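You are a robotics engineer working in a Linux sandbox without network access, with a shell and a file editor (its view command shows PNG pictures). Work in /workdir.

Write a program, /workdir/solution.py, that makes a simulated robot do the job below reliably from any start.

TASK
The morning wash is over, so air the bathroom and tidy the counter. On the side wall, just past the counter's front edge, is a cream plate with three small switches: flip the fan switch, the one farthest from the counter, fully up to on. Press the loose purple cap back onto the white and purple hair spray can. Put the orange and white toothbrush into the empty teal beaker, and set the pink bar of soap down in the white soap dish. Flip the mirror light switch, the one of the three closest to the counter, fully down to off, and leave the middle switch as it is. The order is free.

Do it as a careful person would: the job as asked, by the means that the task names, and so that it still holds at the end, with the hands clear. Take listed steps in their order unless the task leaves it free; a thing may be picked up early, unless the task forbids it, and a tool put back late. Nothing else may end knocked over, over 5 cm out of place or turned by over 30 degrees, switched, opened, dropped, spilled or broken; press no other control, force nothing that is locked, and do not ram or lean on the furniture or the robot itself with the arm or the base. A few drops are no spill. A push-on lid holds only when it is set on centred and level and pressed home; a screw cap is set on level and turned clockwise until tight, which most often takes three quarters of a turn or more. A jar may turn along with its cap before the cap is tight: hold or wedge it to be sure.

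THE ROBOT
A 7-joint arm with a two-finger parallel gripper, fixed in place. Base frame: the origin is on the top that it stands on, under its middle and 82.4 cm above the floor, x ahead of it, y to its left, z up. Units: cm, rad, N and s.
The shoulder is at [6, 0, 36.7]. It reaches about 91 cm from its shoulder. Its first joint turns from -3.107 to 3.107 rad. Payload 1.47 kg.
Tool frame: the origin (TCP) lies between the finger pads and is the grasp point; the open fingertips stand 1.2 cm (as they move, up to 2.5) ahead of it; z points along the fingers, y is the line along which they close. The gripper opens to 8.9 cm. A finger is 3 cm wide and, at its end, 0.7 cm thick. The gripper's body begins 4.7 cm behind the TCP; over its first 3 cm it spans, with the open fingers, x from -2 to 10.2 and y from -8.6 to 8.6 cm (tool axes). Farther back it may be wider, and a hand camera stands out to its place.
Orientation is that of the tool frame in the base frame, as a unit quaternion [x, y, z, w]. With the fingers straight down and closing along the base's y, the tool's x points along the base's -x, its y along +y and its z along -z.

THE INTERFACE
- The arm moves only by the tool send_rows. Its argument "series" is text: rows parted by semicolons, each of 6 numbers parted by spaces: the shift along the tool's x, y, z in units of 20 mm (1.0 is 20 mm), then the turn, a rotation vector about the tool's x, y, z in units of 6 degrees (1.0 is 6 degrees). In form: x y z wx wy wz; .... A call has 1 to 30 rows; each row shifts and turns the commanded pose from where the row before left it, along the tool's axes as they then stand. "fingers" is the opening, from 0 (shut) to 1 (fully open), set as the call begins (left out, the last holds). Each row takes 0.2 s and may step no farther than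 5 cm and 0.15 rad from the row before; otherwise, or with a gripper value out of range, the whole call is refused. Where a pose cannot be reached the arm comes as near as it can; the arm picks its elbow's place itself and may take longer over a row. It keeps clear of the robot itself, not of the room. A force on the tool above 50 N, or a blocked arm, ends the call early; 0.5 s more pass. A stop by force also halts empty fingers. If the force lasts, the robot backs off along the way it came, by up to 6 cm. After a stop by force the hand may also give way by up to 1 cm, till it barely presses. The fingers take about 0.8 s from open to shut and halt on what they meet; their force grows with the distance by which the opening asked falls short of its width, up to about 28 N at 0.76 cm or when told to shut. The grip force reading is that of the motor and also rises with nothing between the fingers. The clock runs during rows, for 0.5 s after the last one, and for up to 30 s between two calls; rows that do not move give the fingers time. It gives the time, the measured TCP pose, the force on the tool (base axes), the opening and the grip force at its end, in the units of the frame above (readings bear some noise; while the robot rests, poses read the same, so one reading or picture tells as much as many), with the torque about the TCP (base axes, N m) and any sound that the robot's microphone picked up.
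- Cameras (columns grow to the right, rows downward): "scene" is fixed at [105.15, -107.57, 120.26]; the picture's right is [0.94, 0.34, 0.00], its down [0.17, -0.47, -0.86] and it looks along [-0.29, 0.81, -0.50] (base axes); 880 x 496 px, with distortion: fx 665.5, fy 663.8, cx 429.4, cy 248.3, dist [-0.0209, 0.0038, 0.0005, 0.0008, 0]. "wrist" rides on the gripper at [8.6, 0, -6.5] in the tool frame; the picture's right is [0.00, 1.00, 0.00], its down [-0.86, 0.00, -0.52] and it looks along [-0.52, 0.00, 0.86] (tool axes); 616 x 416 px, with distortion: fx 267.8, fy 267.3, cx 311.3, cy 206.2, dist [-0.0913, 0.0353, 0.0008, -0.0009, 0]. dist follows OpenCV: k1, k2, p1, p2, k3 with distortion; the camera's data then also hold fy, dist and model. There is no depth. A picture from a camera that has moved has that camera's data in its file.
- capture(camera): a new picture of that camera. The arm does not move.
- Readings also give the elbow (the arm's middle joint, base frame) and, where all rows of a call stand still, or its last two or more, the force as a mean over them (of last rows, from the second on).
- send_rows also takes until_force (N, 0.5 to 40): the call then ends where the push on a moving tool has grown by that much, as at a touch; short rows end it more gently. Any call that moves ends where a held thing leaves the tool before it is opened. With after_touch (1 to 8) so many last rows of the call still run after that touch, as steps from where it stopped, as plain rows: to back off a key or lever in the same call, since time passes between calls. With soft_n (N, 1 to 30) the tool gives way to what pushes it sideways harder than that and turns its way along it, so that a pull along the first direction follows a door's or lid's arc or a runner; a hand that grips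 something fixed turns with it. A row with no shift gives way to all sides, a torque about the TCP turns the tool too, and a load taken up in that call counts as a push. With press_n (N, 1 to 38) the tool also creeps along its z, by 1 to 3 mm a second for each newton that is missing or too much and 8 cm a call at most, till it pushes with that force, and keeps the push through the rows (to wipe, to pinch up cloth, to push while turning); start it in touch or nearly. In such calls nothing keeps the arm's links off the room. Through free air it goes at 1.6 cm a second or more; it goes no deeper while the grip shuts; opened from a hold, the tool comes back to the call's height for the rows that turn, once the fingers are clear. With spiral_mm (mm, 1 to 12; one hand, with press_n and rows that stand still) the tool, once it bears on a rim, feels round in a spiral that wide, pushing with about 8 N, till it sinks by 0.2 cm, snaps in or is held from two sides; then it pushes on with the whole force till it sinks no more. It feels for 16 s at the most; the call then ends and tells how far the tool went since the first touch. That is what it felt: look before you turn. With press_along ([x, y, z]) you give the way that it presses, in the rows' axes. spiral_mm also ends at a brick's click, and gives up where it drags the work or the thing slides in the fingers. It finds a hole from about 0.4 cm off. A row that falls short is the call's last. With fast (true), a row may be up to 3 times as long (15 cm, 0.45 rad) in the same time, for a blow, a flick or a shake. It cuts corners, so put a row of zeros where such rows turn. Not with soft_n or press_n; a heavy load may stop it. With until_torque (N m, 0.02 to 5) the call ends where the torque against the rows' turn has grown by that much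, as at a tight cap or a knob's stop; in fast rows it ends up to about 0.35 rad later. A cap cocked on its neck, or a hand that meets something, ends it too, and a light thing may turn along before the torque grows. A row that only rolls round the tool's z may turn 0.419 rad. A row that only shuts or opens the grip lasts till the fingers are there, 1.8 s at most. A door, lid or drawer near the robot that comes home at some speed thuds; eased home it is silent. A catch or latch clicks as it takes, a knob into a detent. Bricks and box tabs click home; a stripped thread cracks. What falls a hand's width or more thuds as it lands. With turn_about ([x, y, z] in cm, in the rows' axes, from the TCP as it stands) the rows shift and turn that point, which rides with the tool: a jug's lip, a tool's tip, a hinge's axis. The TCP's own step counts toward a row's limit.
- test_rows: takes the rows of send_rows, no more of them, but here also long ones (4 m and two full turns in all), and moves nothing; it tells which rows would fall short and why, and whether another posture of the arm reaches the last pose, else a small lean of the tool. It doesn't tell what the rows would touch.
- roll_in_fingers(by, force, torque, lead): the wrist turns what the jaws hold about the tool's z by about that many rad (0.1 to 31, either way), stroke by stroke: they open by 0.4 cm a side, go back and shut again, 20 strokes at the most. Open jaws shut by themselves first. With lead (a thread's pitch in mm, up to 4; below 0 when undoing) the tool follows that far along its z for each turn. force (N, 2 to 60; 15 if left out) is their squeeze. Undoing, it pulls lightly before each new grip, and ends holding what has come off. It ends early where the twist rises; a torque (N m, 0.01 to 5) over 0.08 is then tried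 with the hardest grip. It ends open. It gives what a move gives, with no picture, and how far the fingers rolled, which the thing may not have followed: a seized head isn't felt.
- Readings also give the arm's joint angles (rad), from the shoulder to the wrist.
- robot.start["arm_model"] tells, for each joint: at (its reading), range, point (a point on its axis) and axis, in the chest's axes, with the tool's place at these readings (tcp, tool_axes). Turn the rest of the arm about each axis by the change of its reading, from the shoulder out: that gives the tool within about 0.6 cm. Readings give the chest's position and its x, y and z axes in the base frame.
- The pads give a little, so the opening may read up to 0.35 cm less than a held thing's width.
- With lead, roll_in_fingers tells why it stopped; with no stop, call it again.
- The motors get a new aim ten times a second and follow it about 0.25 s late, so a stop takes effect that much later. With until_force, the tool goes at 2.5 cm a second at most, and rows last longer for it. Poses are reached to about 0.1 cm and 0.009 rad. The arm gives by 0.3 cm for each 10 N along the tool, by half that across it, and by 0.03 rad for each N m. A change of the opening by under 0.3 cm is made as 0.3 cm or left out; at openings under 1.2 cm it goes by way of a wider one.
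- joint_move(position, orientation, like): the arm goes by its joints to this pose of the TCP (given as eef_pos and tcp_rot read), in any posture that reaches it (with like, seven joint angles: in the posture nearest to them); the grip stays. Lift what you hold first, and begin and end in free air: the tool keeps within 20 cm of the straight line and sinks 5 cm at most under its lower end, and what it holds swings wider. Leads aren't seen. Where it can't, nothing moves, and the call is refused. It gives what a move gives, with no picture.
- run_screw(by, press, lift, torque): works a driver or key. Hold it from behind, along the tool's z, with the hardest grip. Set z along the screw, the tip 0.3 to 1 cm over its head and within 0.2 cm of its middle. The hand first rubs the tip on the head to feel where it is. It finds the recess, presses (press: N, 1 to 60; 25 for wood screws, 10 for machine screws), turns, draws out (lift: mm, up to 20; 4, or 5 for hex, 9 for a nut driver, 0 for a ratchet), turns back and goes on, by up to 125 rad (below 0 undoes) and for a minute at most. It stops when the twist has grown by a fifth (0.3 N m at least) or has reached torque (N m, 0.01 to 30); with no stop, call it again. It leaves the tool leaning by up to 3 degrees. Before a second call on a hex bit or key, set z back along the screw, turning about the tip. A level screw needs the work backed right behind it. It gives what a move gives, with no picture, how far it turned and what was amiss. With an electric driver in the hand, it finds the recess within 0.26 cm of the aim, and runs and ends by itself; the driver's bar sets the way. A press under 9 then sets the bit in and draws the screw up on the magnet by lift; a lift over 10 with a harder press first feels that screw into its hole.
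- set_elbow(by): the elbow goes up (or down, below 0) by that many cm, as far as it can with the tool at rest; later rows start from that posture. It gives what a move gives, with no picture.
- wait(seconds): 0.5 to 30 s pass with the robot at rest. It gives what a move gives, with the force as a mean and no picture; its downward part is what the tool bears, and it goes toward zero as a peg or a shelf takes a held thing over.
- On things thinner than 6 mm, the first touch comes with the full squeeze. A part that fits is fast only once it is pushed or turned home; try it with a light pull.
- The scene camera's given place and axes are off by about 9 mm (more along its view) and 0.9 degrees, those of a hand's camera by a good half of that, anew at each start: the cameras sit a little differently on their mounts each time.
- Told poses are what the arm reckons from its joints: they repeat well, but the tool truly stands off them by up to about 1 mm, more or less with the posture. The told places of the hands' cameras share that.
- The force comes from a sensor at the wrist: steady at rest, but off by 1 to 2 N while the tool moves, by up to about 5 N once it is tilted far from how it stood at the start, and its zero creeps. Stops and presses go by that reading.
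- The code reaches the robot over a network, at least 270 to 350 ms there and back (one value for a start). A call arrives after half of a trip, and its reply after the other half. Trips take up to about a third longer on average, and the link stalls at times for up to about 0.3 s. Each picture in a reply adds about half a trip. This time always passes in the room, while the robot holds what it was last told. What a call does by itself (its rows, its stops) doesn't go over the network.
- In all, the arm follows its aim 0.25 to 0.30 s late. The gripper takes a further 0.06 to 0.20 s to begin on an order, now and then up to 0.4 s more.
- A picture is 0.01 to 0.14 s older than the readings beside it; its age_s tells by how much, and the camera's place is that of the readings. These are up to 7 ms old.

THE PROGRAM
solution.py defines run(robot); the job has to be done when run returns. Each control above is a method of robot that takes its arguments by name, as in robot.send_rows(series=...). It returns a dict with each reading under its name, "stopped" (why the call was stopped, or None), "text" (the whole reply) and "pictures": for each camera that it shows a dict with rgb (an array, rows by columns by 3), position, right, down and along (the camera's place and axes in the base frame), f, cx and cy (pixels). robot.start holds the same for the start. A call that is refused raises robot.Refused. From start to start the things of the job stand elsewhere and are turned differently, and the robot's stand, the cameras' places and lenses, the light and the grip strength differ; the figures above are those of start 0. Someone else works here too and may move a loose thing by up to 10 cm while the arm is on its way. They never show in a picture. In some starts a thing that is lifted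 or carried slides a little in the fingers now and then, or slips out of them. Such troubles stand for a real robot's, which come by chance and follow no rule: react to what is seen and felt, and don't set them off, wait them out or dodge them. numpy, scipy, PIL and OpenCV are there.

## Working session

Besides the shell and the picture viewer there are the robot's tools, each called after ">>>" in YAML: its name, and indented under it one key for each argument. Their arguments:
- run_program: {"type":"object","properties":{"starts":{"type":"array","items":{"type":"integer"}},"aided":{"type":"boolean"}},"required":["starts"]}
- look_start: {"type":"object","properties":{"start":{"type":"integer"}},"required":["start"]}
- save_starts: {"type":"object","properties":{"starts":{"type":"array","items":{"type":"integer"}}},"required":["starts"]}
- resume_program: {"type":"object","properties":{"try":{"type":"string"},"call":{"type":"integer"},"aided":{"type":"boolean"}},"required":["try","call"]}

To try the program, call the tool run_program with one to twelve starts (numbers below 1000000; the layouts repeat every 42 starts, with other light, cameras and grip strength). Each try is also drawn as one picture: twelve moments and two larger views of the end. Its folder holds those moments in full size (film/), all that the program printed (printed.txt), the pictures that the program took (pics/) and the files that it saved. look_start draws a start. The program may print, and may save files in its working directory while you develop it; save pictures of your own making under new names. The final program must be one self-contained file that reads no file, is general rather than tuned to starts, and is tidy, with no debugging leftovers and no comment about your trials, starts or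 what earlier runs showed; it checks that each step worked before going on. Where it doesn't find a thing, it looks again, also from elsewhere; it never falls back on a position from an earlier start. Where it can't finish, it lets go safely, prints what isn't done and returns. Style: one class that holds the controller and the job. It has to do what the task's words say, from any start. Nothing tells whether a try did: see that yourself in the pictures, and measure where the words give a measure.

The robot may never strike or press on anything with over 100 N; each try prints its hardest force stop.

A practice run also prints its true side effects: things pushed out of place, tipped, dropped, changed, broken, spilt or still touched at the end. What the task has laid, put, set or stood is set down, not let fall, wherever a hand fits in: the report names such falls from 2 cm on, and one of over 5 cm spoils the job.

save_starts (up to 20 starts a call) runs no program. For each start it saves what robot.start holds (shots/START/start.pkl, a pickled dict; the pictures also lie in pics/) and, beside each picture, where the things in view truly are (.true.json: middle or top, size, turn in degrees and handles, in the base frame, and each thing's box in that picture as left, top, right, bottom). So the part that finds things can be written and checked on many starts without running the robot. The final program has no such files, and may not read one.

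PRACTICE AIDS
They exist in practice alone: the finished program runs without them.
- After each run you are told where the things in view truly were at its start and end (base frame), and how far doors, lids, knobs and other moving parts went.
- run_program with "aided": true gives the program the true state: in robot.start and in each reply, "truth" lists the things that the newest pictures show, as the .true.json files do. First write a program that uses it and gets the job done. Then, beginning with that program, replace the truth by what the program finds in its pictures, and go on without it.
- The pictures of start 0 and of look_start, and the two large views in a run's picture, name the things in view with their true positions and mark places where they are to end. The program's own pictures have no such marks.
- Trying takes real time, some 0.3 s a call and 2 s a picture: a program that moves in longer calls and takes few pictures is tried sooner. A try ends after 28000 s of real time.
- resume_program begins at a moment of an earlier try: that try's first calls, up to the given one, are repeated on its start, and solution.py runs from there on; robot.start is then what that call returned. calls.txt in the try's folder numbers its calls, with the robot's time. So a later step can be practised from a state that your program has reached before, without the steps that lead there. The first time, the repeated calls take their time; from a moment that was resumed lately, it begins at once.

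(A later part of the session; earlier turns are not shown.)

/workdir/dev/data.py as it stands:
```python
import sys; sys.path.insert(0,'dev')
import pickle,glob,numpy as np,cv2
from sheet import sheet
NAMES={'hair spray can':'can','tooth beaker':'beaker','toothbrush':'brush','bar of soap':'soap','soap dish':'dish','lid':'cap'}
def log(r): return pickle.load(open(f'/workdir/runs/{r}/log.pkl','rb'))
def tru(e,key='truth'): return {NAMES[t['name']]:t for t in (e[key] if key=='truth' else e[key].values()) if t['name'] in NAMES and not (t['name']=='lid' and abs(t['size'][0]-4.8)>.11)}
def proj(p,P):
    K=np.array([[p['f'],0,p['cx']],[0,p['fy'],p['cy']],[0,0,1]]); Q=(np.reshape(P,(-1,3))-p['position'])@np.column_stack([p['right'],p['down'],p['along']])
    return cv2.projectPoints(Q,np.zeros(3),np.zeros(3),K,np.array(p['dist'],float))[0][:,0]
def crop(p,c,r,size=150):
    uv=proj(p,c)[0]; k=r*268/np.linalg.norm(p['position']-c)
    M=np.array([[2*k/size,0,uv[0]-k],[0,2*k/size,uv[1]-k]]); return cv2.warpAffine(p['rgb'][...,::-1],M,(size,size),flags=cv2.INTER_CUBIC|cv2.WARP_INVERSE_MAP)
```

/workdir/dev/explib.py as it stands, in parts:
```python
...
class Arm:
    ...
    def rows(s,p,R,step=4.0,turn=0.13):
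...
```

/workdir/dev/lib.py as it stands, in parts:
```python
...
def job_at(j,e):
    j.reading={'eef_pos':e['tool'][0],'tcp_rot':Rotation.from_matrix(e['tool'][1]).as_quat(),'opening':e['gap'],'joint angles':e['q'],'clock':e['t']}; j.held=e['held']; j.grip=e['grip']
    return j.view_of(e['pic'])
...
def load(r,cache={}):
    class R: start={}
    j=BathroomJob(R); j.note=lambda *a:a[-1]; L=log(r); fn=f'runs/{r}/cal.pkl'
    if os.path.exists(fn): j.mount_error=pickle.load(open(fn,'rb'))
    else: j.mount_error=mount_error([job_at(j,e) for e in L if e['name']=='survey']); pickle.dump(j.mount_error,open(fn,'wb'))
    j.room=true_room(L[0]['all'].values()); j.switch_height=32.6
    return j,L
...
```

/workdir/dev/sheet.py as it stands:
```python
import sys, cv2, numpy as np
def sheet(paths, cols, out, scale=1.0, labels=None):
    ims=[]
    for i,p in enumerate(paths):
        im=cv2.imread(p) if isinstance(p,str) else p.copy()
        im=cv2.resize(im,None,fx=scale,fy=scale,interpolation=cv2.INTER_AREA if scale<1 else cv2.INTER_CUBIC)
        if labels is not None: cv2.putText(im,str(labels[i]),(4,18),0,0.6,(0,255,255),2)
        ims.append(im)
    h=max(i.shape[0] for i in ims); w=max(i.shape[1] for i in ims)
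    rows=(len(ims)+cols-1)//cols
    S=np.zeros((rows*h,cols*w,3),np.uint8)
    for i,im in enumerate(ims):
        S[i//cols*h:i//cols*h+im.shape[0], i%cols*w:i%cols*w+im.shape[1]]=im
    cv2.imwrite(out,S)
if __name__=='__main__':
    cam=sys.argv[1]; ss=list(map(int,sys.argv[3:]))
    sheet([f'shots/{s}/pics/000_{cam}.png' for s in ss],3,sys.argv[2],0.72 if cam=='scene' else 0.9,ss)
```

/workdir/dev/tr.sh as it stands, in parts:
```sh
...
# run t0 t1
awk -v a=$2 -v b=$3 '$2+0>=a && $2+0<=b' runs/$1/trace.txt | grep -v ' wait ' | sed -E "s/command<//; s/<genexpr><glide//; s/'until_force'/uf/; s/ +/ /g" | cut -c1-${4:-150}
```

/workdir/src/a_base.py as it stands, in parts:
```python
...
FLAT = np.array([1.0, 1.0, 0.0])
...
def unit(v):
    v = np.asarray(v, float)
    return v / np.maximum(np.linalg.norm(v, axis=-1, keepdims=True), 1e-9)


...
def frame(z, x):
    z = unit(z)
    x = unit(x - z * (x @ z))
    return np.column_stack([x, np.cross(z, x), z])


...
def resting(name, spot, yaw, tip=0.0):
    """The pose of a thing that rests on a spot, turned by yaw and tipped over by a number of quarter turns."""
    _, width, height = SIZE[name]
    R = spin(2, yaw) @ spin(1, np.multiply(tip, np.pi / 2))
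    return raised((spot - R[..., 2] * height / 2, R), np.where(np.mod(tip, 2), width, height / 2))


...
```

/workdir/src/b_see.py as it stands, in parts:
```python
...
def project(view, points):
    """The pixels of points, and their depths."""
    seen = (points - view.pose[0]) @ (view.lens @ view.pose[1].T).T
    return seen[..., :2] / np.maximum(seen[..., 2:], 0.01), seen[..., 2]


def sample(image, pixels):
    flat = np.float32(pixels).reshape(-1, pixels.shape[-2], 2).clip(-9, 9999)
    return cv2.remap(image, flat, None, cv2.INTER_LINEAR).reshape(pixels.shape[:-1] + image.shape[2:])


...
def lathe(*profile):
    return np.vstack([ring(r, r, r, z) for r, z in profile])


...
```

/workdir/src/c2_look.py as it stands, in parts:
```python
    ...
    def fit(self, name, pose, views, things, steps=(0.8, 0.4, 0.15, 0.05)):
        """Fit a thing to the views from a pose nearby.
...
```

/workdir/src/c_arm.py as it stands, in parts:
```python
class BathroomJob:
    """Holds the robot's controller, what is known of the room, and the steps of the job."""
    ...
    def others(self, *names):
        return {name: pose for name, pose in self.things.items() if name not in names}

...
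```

>>> run_program:
  starts: [1009,1010,1012,1014,1017,1049]
  aided: true

```text
start 1009: the program ran to its end; ended at 464 s after 255 calls; force stops 0; side effects: none; picture: runs/041_start1009/film.png
truly, at the start (base frame, cm): fan switch middle [93.4, -36.6, 32.0], turned to -26.0 degrees (shut -26.0, open 26.0); hair spray can middle [86.5, -6.4, 7.7], turned -20.0 degrees; toothbrush middle [64.5, -4.3, 0.8], turned -88.0 degrees; tooth beaker middle [70.9, 4.4, 5.0], turned 1.0 degrees; bar of soap middle [45.7, -1.9, 1.5], turned 77.0 degrees; soap dish middle [30.0, -2.7, 1.2], turned 23.0 degrees; mirror light switch middle [93.4, -27.4, 33.2], turned to 26.0 degrees (shut -26.0, open 26.0)
truly, at the end (base frame, cm): fan switch middle [93.4, -36.6, 32.0], turned to -26.0 degrees (shut -26.0, open 26.0); hair spray can middle [86.5, -6.4, 7.7], turned -20.0 degrees; toothbrush middle [64.5, -4.3, 0.8], turned -88.0 degrees; tooth beaker middle [70.9, 4.4, 5.0], turned 1.0 degrees; bar of soap middle [45.7, -1.9, 1.5], turned 77.0 degrees; soap dish middle [30.0, -2.7, 1.2], turned 23.0 degrees; mirror light switch middle [93.4, -27.4, 33.2], turned to 26.0 degrees (shut -26.0, open 26.0); lid middle [56.8, -4.0, 2.1], turned 169.0 degrees; hairbrush middle [48.5, 14.6, 2.0], turned 4.0 degrees; dryer nozzle middle [38.5, 23.7, 2.8], turned -54.0 degrees; hair dryer middle [47.6, 31.6, 2.6], turned -54.0 degrees; refill cap middle [35.0, 38.5, 18.9], turned -6.0 degrees; hair dryer switch middle [48.8, 34.6, 2.3], slid to -0.0 (shut 0.0, open 3.0); soap refill bottle middle [35.0, 38.5, 9.8], turned -6.0 degrees; comb middle [22.0, 25.5, 0.2], turned -7.0 degrees
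truly, parts that move: fan switch turns from -26 (shut) to 26 (open) degrees: -26 at the start, -26 to -26 on the way, -26 at the end; mirror light switch turns from -26 (shut) to 26 (open) degrees: 26 at the start, 26 to 26 on the way, 26 at the end; hair dryer switch slides from 0 (shut) to 30 (open) mm: -0 at the start, -0 to -0 on the way, -0 at the end; ceiling light switch turns from -26 (shut) to 26 (open) degrees: 26 at the start, 26 to 26 on the way, 26 at the end; top right drawer slides from 0 (shut) to 420 (open) mm: 0 at the start, 0 to 0 on the way, 0 at the end; middle right drawer slides from 0 (shut) to 420 (open) mm: 0 at the start, 0 to 0 on the way, 0 at the end
0 0 [ 0.12  0.08 -0.09] 90
-1 -1 [-0.13  0.04 -0.08] 180
0 0 [-0.14 -0.25 -0.06] 90
1 1 [-0.06 -0.   -0.05] 0

start 1010: the program ran to its end; ended at 541 s after 301 calls; force stops 0; side effects: none; picture: runs/041_start1010/film.png
truly, at the start (base frame, cm): fan switch middle [93.4, -36.6, 32.0], turned to -26.0 degrees (shut -26.0, open 26.0); hair spray can middle [86.1, -4.0, 7.7], turned 35.0 degrees; toothbrush middle [72.1, -10.9, 0.8], turned 26.0 degrees; tooth beaker middle [56.5, -9.8, 5.0], turned -147.0 degrees; bar of soap middle [29.2, -0.1, 1.5], turned -131.0 degrees; soap dish middle [45.0, -3.6, 1.2], turned 87.0 degrees; mirror light switch middle [93.4, -27.4, 33.2], turned to 26.0 degrees (shut -26.0, open 26.0)
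truly, at the end (base frame, cm): fan switch middle [93.4, -36.6, 32.0], turned to -26.0 degrees (shut -26.0, open 26.0); hair spray can middle [86.1, -4.0, 7.7], turned 35.0 degrees; toothbrush middle [72.1, -10.9, 0.8], turned 26.0 degrees; tooth beaker middle [56.5, -9.8, 5.0], turned -147.0 degrees; bar of soap middle [29.2, -0.1, 1.5], turned -131.0 degrees; soap dish middle [45.0, -3.6, 1.2], turned 87.0 degrees; mirror light switch middle [93.4, -27.4, 33.2], turned to 26.0 degrees (shut -26.0, open 26.0); hairbrush middle [48.5, 14.6, 2.0], turned 4.0 degrees; lid middle [70.9, 1.9, 2.1], turned -69.0 degrees; hair dryer middle [47.6, 31.6, 2.6], turned -54.0 degrees; dryer nozzle middle [38.5, 23.7, 2.8], turned -54.0 degrees; hair dryer cord middle [73.0, 28.5, 1.8]; hair dryer switch middle [48.8, 34.6, 2.3], slid to -0.0 (shut 0.0, open 3.0); top right drawer middle [70.9, 7.9, -15.2], slid to 0.0 (shut 0.0, open 42.0); hair dryer plug middle [92.0, 20.0, 19.6], turned -90.0 degrees; refill cap middle [35.0, 38.5, 18.9], turned -6.0 degrees
truly, parts that move: fan switch turns from -26 (shut) to 26 (open) degrees: -26 at the start, -26 to -26 on the way, -26 at the end; mirror light switch turns from -26 (shut) to 26 (open) degrees: 26 at the start, 26 to 26 on the way, 26 at the end; hair dryer switch slides from 0 (shut) to 30 (open) mm: -0 at the start, -0 to -0 on the way, -0 at the end; ceiling light switch turns from -26 (shut) to 26 (open) degrees: 26 at the start, 26 to 26 on the way, 26 at the end; toothbrush button slides from 0 (shut) to 2 (open) mm: -0 at the start, -0 to -0 on the way, -0 at the end; top right drawer slides from 0 (shut) to 420 (open) mm: 0 at the start, 0 to 0 on the way, 0 at the end; middle right drawer slides from 0 (shut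) to 420 (open) mm: 0 at the start, 0 to 0 on the way, 0 at the end
0 0 [-0.03  0.05 -0.08] 90
-1 -1 [-0.07  0.03 -0.17] 180
0 0 [ 0.08  0.3  -0.07] 90
1 0 [ 0.01  0.06 -0.04] 90
1 1 [-0.   -0.07 -0.11] 0

start 1012: the program crashed; ended at 220 s after 121 calls; force stops 0; side effects: none; picture: runs/041_start1012/film.png
truly, at the start (base frame, cm): fan switch middle [88.4, -36.6, 32.0], turned to -26.0 degrees (shut -26.0, open 26.0); hair spray can middle [82.3, 3.8, 7.7], turned 59.0 degrees; toothbrush middle [50.4, -7.1, 0.8], turned 165.0 degrees; tooth beaker middle [70.8, -7.5, 5.0], turned 128.0 degrees; bar of soap middle [22.7, 7.4, 1.5], turned 86.0 degrees; soap dish middle [34.7, -5.4, 1.2], turned 85.0 degrees; mirror light switch middle [88.4, -27.4, 33.2], turned to 26.0 degrees (shut -26.0, open 26.0)
truly, at the end (base frame, cm): fan switch middle [88.4, -36.6, 32.0], turned to -26.0 degrees (shut -26.0, open 26.0); hair spray can middle [82.3, 3.8, 7.7], turned 59.0 degrees; toothbrush middle [50.4, -7.1, 0.8], turned 165.0 degrees; tooth beaker middle [70.8, -7.5, 5.0], turned 128.0 degrees; bar of soap middle [22.7, 7.4, 1.5], turned 86.0 degrees; soap dish middle [34.7, -5.4, 1.2], turned 85.0 degrees; mirror light switch middle [88.4, -27.4, 33.2], turned to 26.0 degrees (shut -26.0, open 26.0); lid middle [52.5, 1.4, 2.2], turned -163.0 degrees; hairbrush middle [43.5, 14.6, 2.0], turned 4.0 degrees; hair dryer middle [42.6, 31.6, 2.6], turned -54.0 degrees; top right drawer middle [66.0, 7.9, -15.2], slid to 0.0 (shut 0.0, open 42.0); hair dryer cord middle [68.0, 28.5, 1.8]; dryer nozzle middle [33.5, 23.7, 2.8], turned -54.0 degrees; hair dryer switch middle [43.8, 34.6, 2.3], slid to -0.0 (shut 0.0, open 3.0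)
truly, parts that move: fan switch turns from -26 (shut) to 26 (open) degrees: -26 at the start, -26 to -26 on the way, -26 at the end; mirror light switch turns from -26 (shut) to 26 (open) degrees: 26 at the start, 26 to 26 on the way, 26 at the end; hair dryer switch slides from 0 (shut) to 30 (open) mm: -0 at the start, -0 to -0 on the way, -0 at the end; ceiling light switch turns from -26 (shut) to 26 (open) degrees: 26 at the start, 26 to 26 on the way, 26 at the end; top right drawer slides from 0 (shut) to 420 (open) mm: 0 at the start, 0 to 0 on the way, 0 at the end; toothbrush button slides from 0 (shut) to 2 (open) mm: -0 at the start, -0 to -0 on the way, -0 at the end; middle right drawer slides from 0 (shut) to 420 (open) mm: 0 at the start, 0 to 0 on the way, 0 at the end
0 0 [-0.02 -0.05  0.02] 90
Traceback (most recent call last):
  File "solution.py", line 1452, in run
    move,name,*how=j.righting(wanted); move(name,*how)
                                       ~~~~^^^^^^^^^^^
  File "solution.py", line 1146, in lay_down
    self.set_down(goal)
    ~~~~~~~~~~~~~^^^^^^
  File "solution.py", line 1127, in set_down
    self.move(raised(self.tool_for(goal), height))
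    ~~~~~~~~~^^^^^^^^^^^^^^^^^^^^^^^^^^^^^^^^^^^^^
  File "solution.py", line 508, in move
    stopped = self.glide(*poses, pace=pace, touch=touch)
  File "solution.py", line 492, in glide
    stopped = any(self.command("send_rows", series="; ".join(rows[i:i + 30]), **options)
  File "solution.py", line 492, in <genexpr>
    stopped = any(self.command("send_rows", series="; ".join(rows[i:i + 30]), **options)
                  ~~~~~~~~~~~~^^^^^^^^^^^^^^^^^^^^^^^^^^^^^^^^^^^^^^^^^^^^^^^^^^^^^^^^^^
  File "solution.py", line 468, in command
    raise Setback(f"the {name} slipped out of the fingers")
<run_path>.Setback: the cap slipped out of the fingers

start 1014: the program ran to its end; ended at 612 s after 349 calls; force stops 0; side effects: none; picture: runs/041_start1014/film.png
truly, at the start (base frame, cm): fan switch middle [81.3, 29.6, 32.0], turned to -26.0 degrees (shut -26.0, open 26.0); hair spray can middle [42.4, 60.5, 7.7], turned 134.0 degrees; toothbrush middle [29.2, 24.5, 0.8], turned -139.0 degrees; tooth beaker middle [41.4, 36.6, 5.0], turned -156.0 degrees; bar of soap middle [45.5, 26.3, 1.5], turned 40.0 degrees; soap dish middle [21.9, 27.6, 1.2], turned 45.0 degrees; mirror light switch middle [74.8, 36.1, 33.2], turned to 26.0 degrees (shut -26.0, open 26.0)
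truly, at the end (base frame, cm): fan switch middle [81.3, 29.6, 32.0], turned to -26.0 degrees (shut -26.0, open 26.0); hair spray can middle [42.4, 60.5, 7.7], turned 134.0 degrees; toothbrush middle [29.2, 24.5, 0.8], turned -139.0 degrees; tooth beaker middle [41.4, 36.6, 5.0], turned -156.0 degrees; bar of soap middle [45.5, 26.3, 1.5], turned 40.0 degrees; soap dish middle [21.9, 27.6, 1.2], turned 45.0 degrees; mirror light switch middle [74.8, 36.1, 33.2], turned to 26.0 degrees (shut -26.0, open 26.0); lid middle [30.8, 42.2, 2.1], turned 139.0 degrees; hair dryer middle [0.7, 45.4, 2.6], turned -9.0 degrees; hair dryer cord middle [20.9, 61.2, 1.8]; hair dryer plug middle [40.3, 68.6, 19.6], turned -45.0 degrees; hairbrush middle [13.3, 34.0, 2.0], turned 49.0 degrees; toothbrush head middle [7.3, 76.2, 20.4], turned 45.0 degrees; refill cap middle [-13.1, 41.4, 18.9], turned 39.0 degrees; toothbrush charger plug middle [26.1, 82.7, 19.6], turned -45.0 degrees; dryer nozzle middle [-0.2, 33.4, 2.8], turned -9.0 degrees
truly, parts that move: fan switch turns from -26 (shut) to 26 (open) degrees: -26 at the start, -26 to -26 on the way, -26 at the end; mirror light switch turns from -26 (shut) to 26 (open) degrees: 26 at the start, 26 to 26 on the way, 26 at the end; ceiling light switch turns from -26 (shut) to 26 (open) degrees: 26 at the start, 26 to 26 on the way, 26 at the end; top right drawer slides from 0 (shut) to 420 (open) mm: 0 at the start, 0 to 0 on the way, 0 at the end; hair dryer switch slides from 0 (shut) to 30 (open) mm: -0 at the start, -0 to -0 on the way, -0 at the end; toothbrush button slides from 0 (shut) to 2 (open) mm: -0 at the start, -0 to -0 on the way, -0 at the end; middle right drawer slides from 0 (shut) to 420 (open) mm: 0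 at the start, 0 to 0 on the way, 0 at the end
0 0 [-0.08 -0.08 -0.01] 90
-1 0 [-0.02  0.02 -0.01] 90
-1 -1 [ 0.04  0.01 -0.  ] 180
0 0 [ 0.02  0.1  -0.07] 90
1 0 [ 0.18  0.05 -0.04] 90
1 1 [-0.04 -0.09 -0.15] 0

start 1017: the program ran to its end; ended at 575 s after 320 calls; force stops 0; side effects: none; picture: runs/041_start1017/film.png
truly, at the start (base frame, cm): fan switch middle [88.4, -36.6, 32.0], turned to -26.0 degrees (shut -26.0, open 26.0); hair spray can middle [82.5, -12.9, 7.7], turned -174.0 degrees; toothbrush middle [68.3, -7.5, 0.8], turned -174.0 degrees; tooth beaker middle [61.6, -0.3, 5.0], turned 174.0 degrees; bar of soap middle [23.7, 2.1, 1.5], turned -84.0 degrees; soap dish middle [49.5, 3.7, 1.2], turned -179.0 degrees; mirror light switch middle [88.4, -27.4, 33.2], turned to 26.0 degrees (shut -26.0, open 26.0); refill cap middle [30.0, 38.5, 18.9], turned -6.0 degrees
truly, at the end (base frame, cm): fan switch middle [88.4, -36.6, 32.0], turned to -26.0 degrees (shut -26.0, open 26.0); hair spray can middle [82.5, -12.9, 7.7], turned -174.0 degrees; toothbrush middle [68.3, -7.5, 0.8], turned -174.0 degrees; tooth beaker middle [61.6, -0.3, 5.0], turned 174.0 degrees; bar of soap middle [23.7, 2.1, 1.5], turned -84.0 degrees; soap dish middle [49.5, 3.7, 1.2], turned -179.0 degrees; mirror light switch middle [88.4, -27.4, 33.2], turned to 26.0 degrees (shut -26.0, open 26.0); lid middle [48.7, -10.6, 2.1], turned 121.0 degrees; hairbrush middle [43.5, 14.6, 2.0], turned 4.0 degrees
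truly, parts that move: fan switch turns from -26 (shut) to 26 (open) degrees: -26 at the start, -26 to -26 on the way, -26 at the end; mirror light switch turns from -26 (shut) to 26 (open) degrees: 26 at the start, 26 to 26 on the way, 26 at the end; hair dryer switch slides from 0 (shut) to 30 (open) mm: -0 at the start, -0 to -0 on the way, -0 at the end; ceiling light switch turns from -26 (shut) to 26 (open) degrees: 26 at the start, 26 to 26 on the way, 26 at the end; top right drawer slides from 0 (shut) to 420 (open) mm: 0 at the start, 0 to 0 on the way, 0 at the end; toothbrush button slides from 0 (shut) to 2 (open) mm: -0 at the start, -0 to -0 on the way, -0 at the end; middle right drawer slides from 0 (shut) to 420 (open) mm: 0 at the start, 0 to 0 on the way, 0 at the end; right cupboard door turns from 0 (shut) to 105 (open) degrees: 0 at the start, 0 to 0 on the way, 0 at the end
0 0 [-0.08 -0.04 -0.32] 90
-1 0 [ 0.32  0.36 -0.31] 90
-1 -1 [ 0.32  0.14 -0.14] 180
0 0 [-0.09 -0.03 -0.02] 90
1 1 [-0.17  0.    0.05] 0

start 1049: the program ran to its end; ended at 547 s after 303 calls; force stops 0; side effects: none; picture: runs/041_start1049/film.png
truly, at the start (base frame, cm): fan switch middle [88.4, 36.6, 32.0], turned to -26.0 degrees (shut -26.0, open 26.0); hair spray can middle [55.0, 56.8, 7.7], turned -30.0 degrees; toothbrush middle [54.4, 42.8, 0.8], turned 64.0 degrees; tooth beaker middle [42.0, 45.0, 5.0], turned 115.0 degrees; bar of soap middle [20.4, 17.3, 1.5], turned 75.0 degrees; soap dish middle [35.4, 24.0, 1.2], turned 6.0 degrees; mirror light switch middle [81.9, 43.1, 33.2], turned to 26.0 degrees (shut -26.0, open 26.0)
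truly, at the end (base frame, cm): fan switch middle [88.4, 36.6, 32.0], turned to -26.0 degrees (shut -26.0, open 26.0); hair spray can middle [55.0, 56.8, 7.7], turned -30.0 degrees; toothbrush middle [54.4, 42.8, 0.8], turned 64.0 degrees; tooth beaker middle [42.0, 45.0, 5.0], turned 115.0 degrees; bar of soap middle [20.4, 17.3, 1.5], turned 75.0 degrees; soap dish middle [35.4, 24.0, 1.2], turned 6.0 degrees; mirror light switch middle [81.9, 43.1, 33.2], turned to 26.0 degrees (shut -26.0, open 26.0); dryer nozzle middle [6.9, 40.4, 2.8], turned -9.0 degrees; lid middle [22.6, 28.1, 2.1], turned -104.0 degrees; comb middle [-6.0, 30.1, 0.2], turned 38.0 degrees; soap refill bottle middle [-6.0, 48.4, 9.8], turned 39.0 degrees; hairbrush middle [20.4, 41.1, 2.0], turned 49.0 degrees; hair dryer middle [7.8, 52.5, 2.6], turned -9.0 degrees; lid middle [-15.5, 39.6, 9.1], turned 45.0 degrees; multivitamin bottle middle [-15.5, 39.6, 4.8], turned 45.0 degrees; hair dryer switch middle [6.5, 55.5, 2.3], slid to -0.0 (shut 0.0, open 3.0)
truly, parts that move: fan switch turns from -26 (shut) to 26 (open) degrees: -26 at the start, -26 to -26 on the way, -26 at the end; mirror light switch turns from -26 (shut) to 26 (open) degrees: 26 at the start, 26 to 26 on the way, 26 at the end; ceiling light switch turns from -26 (shut) to 26 (open) degrees: 26 at the start, 26 to 26 on the way, 26 at the end; hair dryer switch slides from 0 (shut) to 30 (open) mm: -0 at the start, -0 to -0 on the way, -0 at the end; top right drawer slides from 0 (shut) to 420 (open) mm: 0 at the start, 0 to 0 on the way, 0 at the end; middle right drawer slides from 0 (shut) to 420 (open) mm: 0 at the start, 0 to 0 on the way, 0 at the end
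0 0 [-0.01  0.24  0.12] 90
-1 0 [-0.12 -0.1   0.1 ] 90
-1 -1 [-0.    0.06 -0.12] 180
0 0 [-0.03  0.16  0.02] 90
1 1 [-0.05  0.   -0.1 ] 0
```

```bash
cd /workdir; tail -4 runs/041_start1012/trace.txt | sed -E 's/q\[[^]]*\]//; s/command<//; s/<genexpr><glide//' | cut -c1-190; grep "held\|plan\|gap" runs/041_start1012/notes.txt | grep -v check_plan| tail -5; cat > dev/capset.py <<'E'
from lib import *
def capviews():
    out=[]
    for r in sorted(glob.glob('runs/041_*')):
        L=pickle.load(open(r+'/log.pkl','rb'))
        for e in L:
            if e['name'].startswith('cap'):
                class R: start={}
                j=BathroomJob(R); j.note=lambda *a:a[-1]; j.mount_error=e['mount']; j.room=e['room']; j.things=dict(e['things'])
                v=job_at(j,e); p,Rm=e['things']['cap']; c=p+Rm[:,2]*2.15; t=e['all']['lid']
                out.append((r[-4:],int(e['name'][3:]),j,v,(p+np.array(t['centre'])-c,Rm)))
    return out
E
python3 - <<'E'
import sys; sys.path.insert(0,'dev')
from capset import *
V=capviews(); print(len(V)); rows=[]
for r in ('1009','1010','1014','1017','1049'):
    W=[x for x in V if x[0]==r]
    sel=[x for x in W if x[1]==0][:3]+[x for x in W if x[1]==-1][:3]+[x for x in W if x[1]==1][:3]
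    ims=[]
    for _,k,j,v,pose in sel:
        uv,d=project(v,pose[0]+pose[1][:,2]*2.15); z=170/(8*268/d)
        ims.append(cv2.warpAffine(v.rgb[...,::-1].copy(),np.array([[z,0,85-z*uv[0]],[0,z,85-z*uv[1]]]),(170,170),flags=cv2.INTER_CUBIC))
    rows.append(cv2.hconcat(ims))
cv2.imwrite('view/a.png',cv2.vconcat(rows))
E
```

```text
118 217  send {'until_force': 6} p[55.57  1.61 12.55]  F[-0.2 -0.1 -0.2] g4.51 
119 218 rest<glide wait  p[55.55  1.61 12.53]  F[-0.3  0.  -0.3] g4.51 
120 capture<look<look capture 
121 220  send {'until_force': 6} p[55.55  1.63 10.95]  F[ 0.6 -0.7  0.4] g1.60 stopped in row 4: the held thing left the tool; the commanded pose is 
119 T held cap [0.03 0.04 0.05] -0.13
160 plan cap right 32:-1 1.29
195 gap 4.51
211 T held cap [ 0.18  0.01 -0.18] 0.14
218 T held cap [ 0.23  0.01 -0.16] 0.08
78
```

View /workdir/view/a.png

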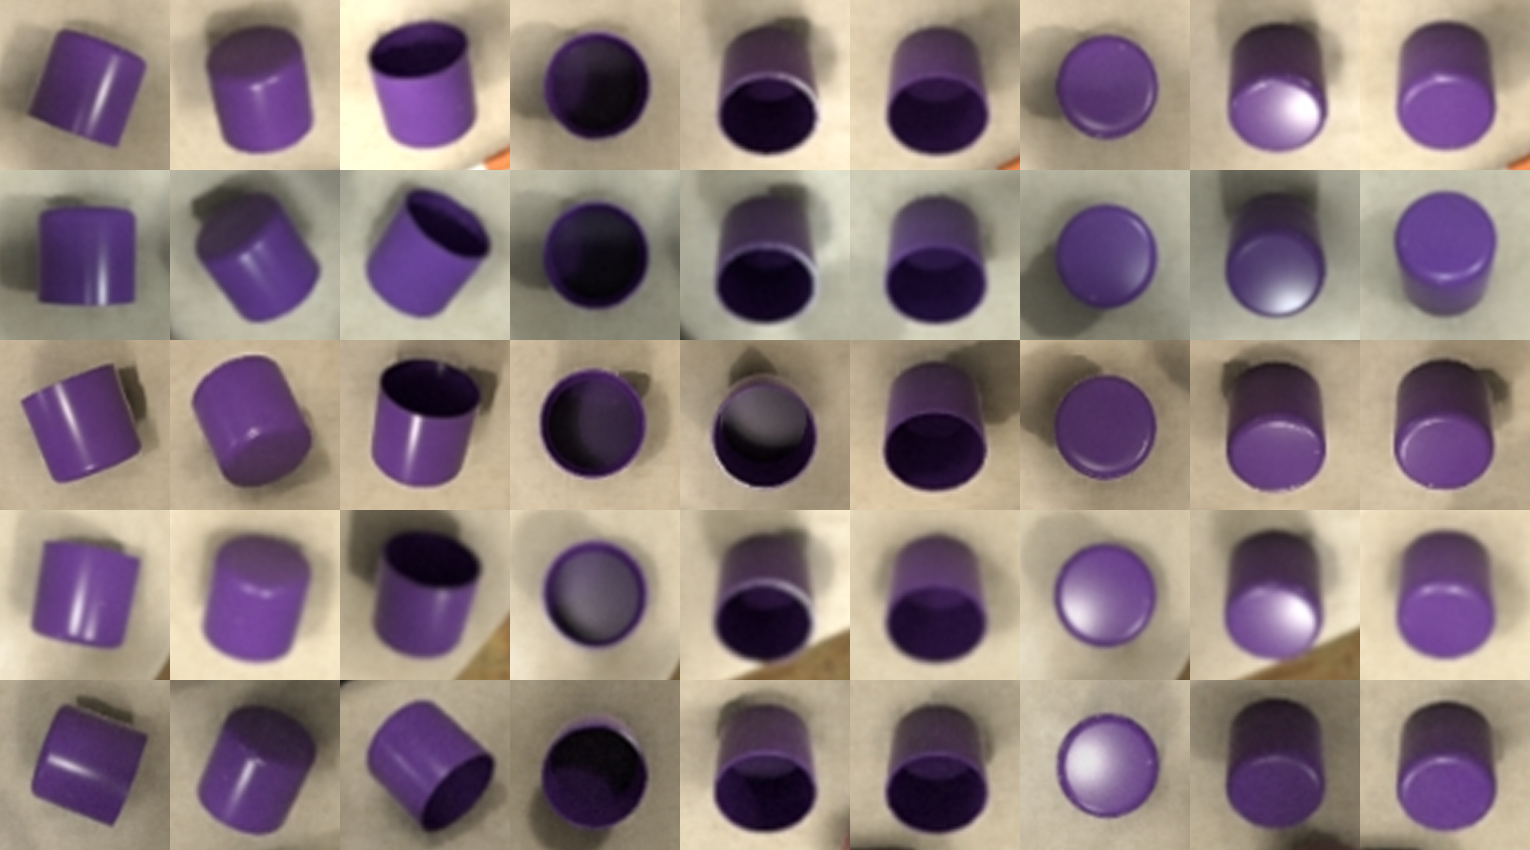

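```bash
cd /workdir; cat > /tmp/c.py <<'E'
import sys; sys.path.insert(0,'dev')
from capset import *
V=capviews()
def feat(v,pose,end):
    p,R=pose; c=p+R[:,2]*2.15; n=R[:,2]*end; to=unit(v.pose[0]-c); side=frame(n,to)
    face=c+n*2.15+lathe((.5,0),(1.1,0),(1.6,0))@side.T
    flank=c+np.array([(2.2*np.cos(a),2.2*np.sin(a),z) for a in np.linspace(-.9,.9,7) for z in (-1,0,1)])@side.T
    b=lambda P:np.log(np.median(sample(np.float32(v.rgb[...,2]),project(v,P)[0]))+12)
    return to@n,b(face)-b(flank)
D={}
for r,k,j,v,pose in V:
    for end in (1,-1):
        c,f=feat(v,pose,end)
        if c>.3: D.setdefault(('lying' if k==0 else 'standing','closed' if end==1 else 'open','steep' if c>.93 else 'slant'),[]).append((round(f,2),round(c,2)))
for k in sorted(D): print(k,[(float(a),float(b)) for a,b in sorted(D[k])])
for k0 in (0,-1,1):
    o=[];cross=[]
    for r,k,j,v,pose in V:
        if k!=k0: continue
        c=pose[0]+pose[1][:,2]*2.15
        st=pose if k==0 else resting('cap',c*FLAT,0.)
        P,q,s=j.fit('cap',st,[v],j.others('cap')); d=(P[0]+P[1][:,2]*2.15-c)
        o.append((np.hypot(*d[:2]),abs(np.degrees(np.arcsin(P[1][:,2]@st[1][:,1]))),q,s))
        alt=[resting('cap',c*FLAT,0.)] if k==0 else [resting('cap',c*FLAT,y,1) for y in np.arange(12)*np.pi/6]
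        cross.append(max(j.fit('cap',a,[v],j.others('cap'))[1] for a in alt))
    o=np.array(o); print(k0,'err',np.sort(o[:,0])[[len(o)//2,-3,-2,-1]],'yaw',np.sort(o[:,1])[[len(o)//2,-2,-1]],'q',np.sort(o[:,2])[[0,1,2,len(o)//2]],'cross',np.sort(cross)[[len(o)//2,-2,-1]],'margin',np.sort(o[:,2]-cross)[:5])
E
python3 /tmp/c.py
```

```text
('lying', 'closed', 'slant') [(-0.6800000071525574, 0.57), (-0.6700000166893005, 0.58), (-0.6399999856948853, 0.55), (-0.6299999952316284, 0.59), (-0.5899999737739563, 0.58), (-0.5799999833106995, 0.52), (-0.5600000023841858, 0.52), (-0.5, 0.59), (-0.44999998807907104, 0.58), (-0.4399999976158142, 0.51), (-0.41999998688697815, 0.55), (-0.4000000059604645, 0.55), (-0.38999998569488525, 0.59), (-0.23000000417232513, 0.59), (-0.2199999988079071, 0.59)]
('lying', 'open', 'slant') [(-1.3799999952316284, 0.59), (-1.3799999952316284, 0.59), (-1.2799999713897705, 0.58), (-1.2699999809265137, 0.58), (-1.2599999904632568, 0.59), (-1.25, 0.58), (-1.2400000095367432, 0.58), (-1.149999976158142, 0.59), (-1.1299999952316284, 0.58), (-1.0499999523162842, 0.51), (-1.0199999809265137, 0.51), (-0.9300000071525574, 0.51), (-0.7900000214576721, 0.46), (-0.7900000214576721, 0.58), (-0.75, 0.58), (-0.699999988079071, 0.51)]
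('standing', 'closed', 'slant') [(0.23999999463558197, 0.91), (0.38999998569488525, 0.81), (0.49000000953674316, 0.81), (0.5299999713897705, 0.82), (0.6200000047683716, 0.91), (0.6700000166893005, 0.82), (0.699999988079071, 0.8), (0.7300000190734863, 0.81), (0.8199999928474426, 0.81), (0.8999999761581421, 0.81)]
('standing', 'closed', 'steep') [(0.1899999976158142, 1.0), (0.2199999988079071, 1.0), (0.2199999988079071, 1.0), (0.25, 1.0), (0.28999999165534973, 1.0)]
('standing', 'open', 'slant') [(-0.7599999904632568, 0.81), (-0.75, 0.81), (-0.6899999976158142, 0.81), (-0.6800000071525574, 0.81), (-0.6299999952316284, 0.8), (-0.5799999833106995, 0.8), (-0.5799999833106995, 0.81), (-0.5699999928474426, 0.81), (-0.47999998927116394, 0.8)]
('standing', 'open', 'steep') [(-1.1699999570846558, 0.98), (-0.8199999928474426, 1.0), (-0.7699999809265137, 1.0), (-0.4099999964237213, 0.98), (0.3799999952316284, 1.0), (0.4699999988079071, 1.0)]
0 err [0.22 0.45 0.55 0.56] yaw [0.   2.39 2.39] q [0.61 0.66 0.67 0.76] cross [0.64 0.76 0.9 ] margin [-0.13 -0.06 -0.04 -0.03  0.01]
-1 err [0.07 0.2  0.21 0.22] yaw [0. 0. 0.] q [0.68 0.72 0.74 0.82] cross [0.66 0.72 0.75] margin [0.04 0.06 0.06 0.07 0.08]
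1 err [0.11 0.16 0.18 0.22] yaw [0. 0. 0.] q [0.83 0.84 0.87 0.95] cross [0.7  0.76 0.77] margin [0.1  0.14 0.17 0.18 0.18]
```

```bash
cd /workdir; ls; cat mk.sh; wc -l src/*.py
```

```text
__pycache__
dev
mk.sh
old
pics
runs
shots
solution.py
src
start0
view
#!/bin/bash
cd /workdir; cat src/a_base.py src/b_see.py src/c_arm.py src/c2_look.py src/d_plan.py src/e_job.py dev/rec.py dev/watch.py "$@" > solution.py; python3 -m py_compile solution.py
  250 src/a_base.py
  171 src/b_see.py
  229 src/c2_look.py
  203 src/c_arm.py
  190 src/d_plan.py
  334 src/e_job.py
 1377 total
```

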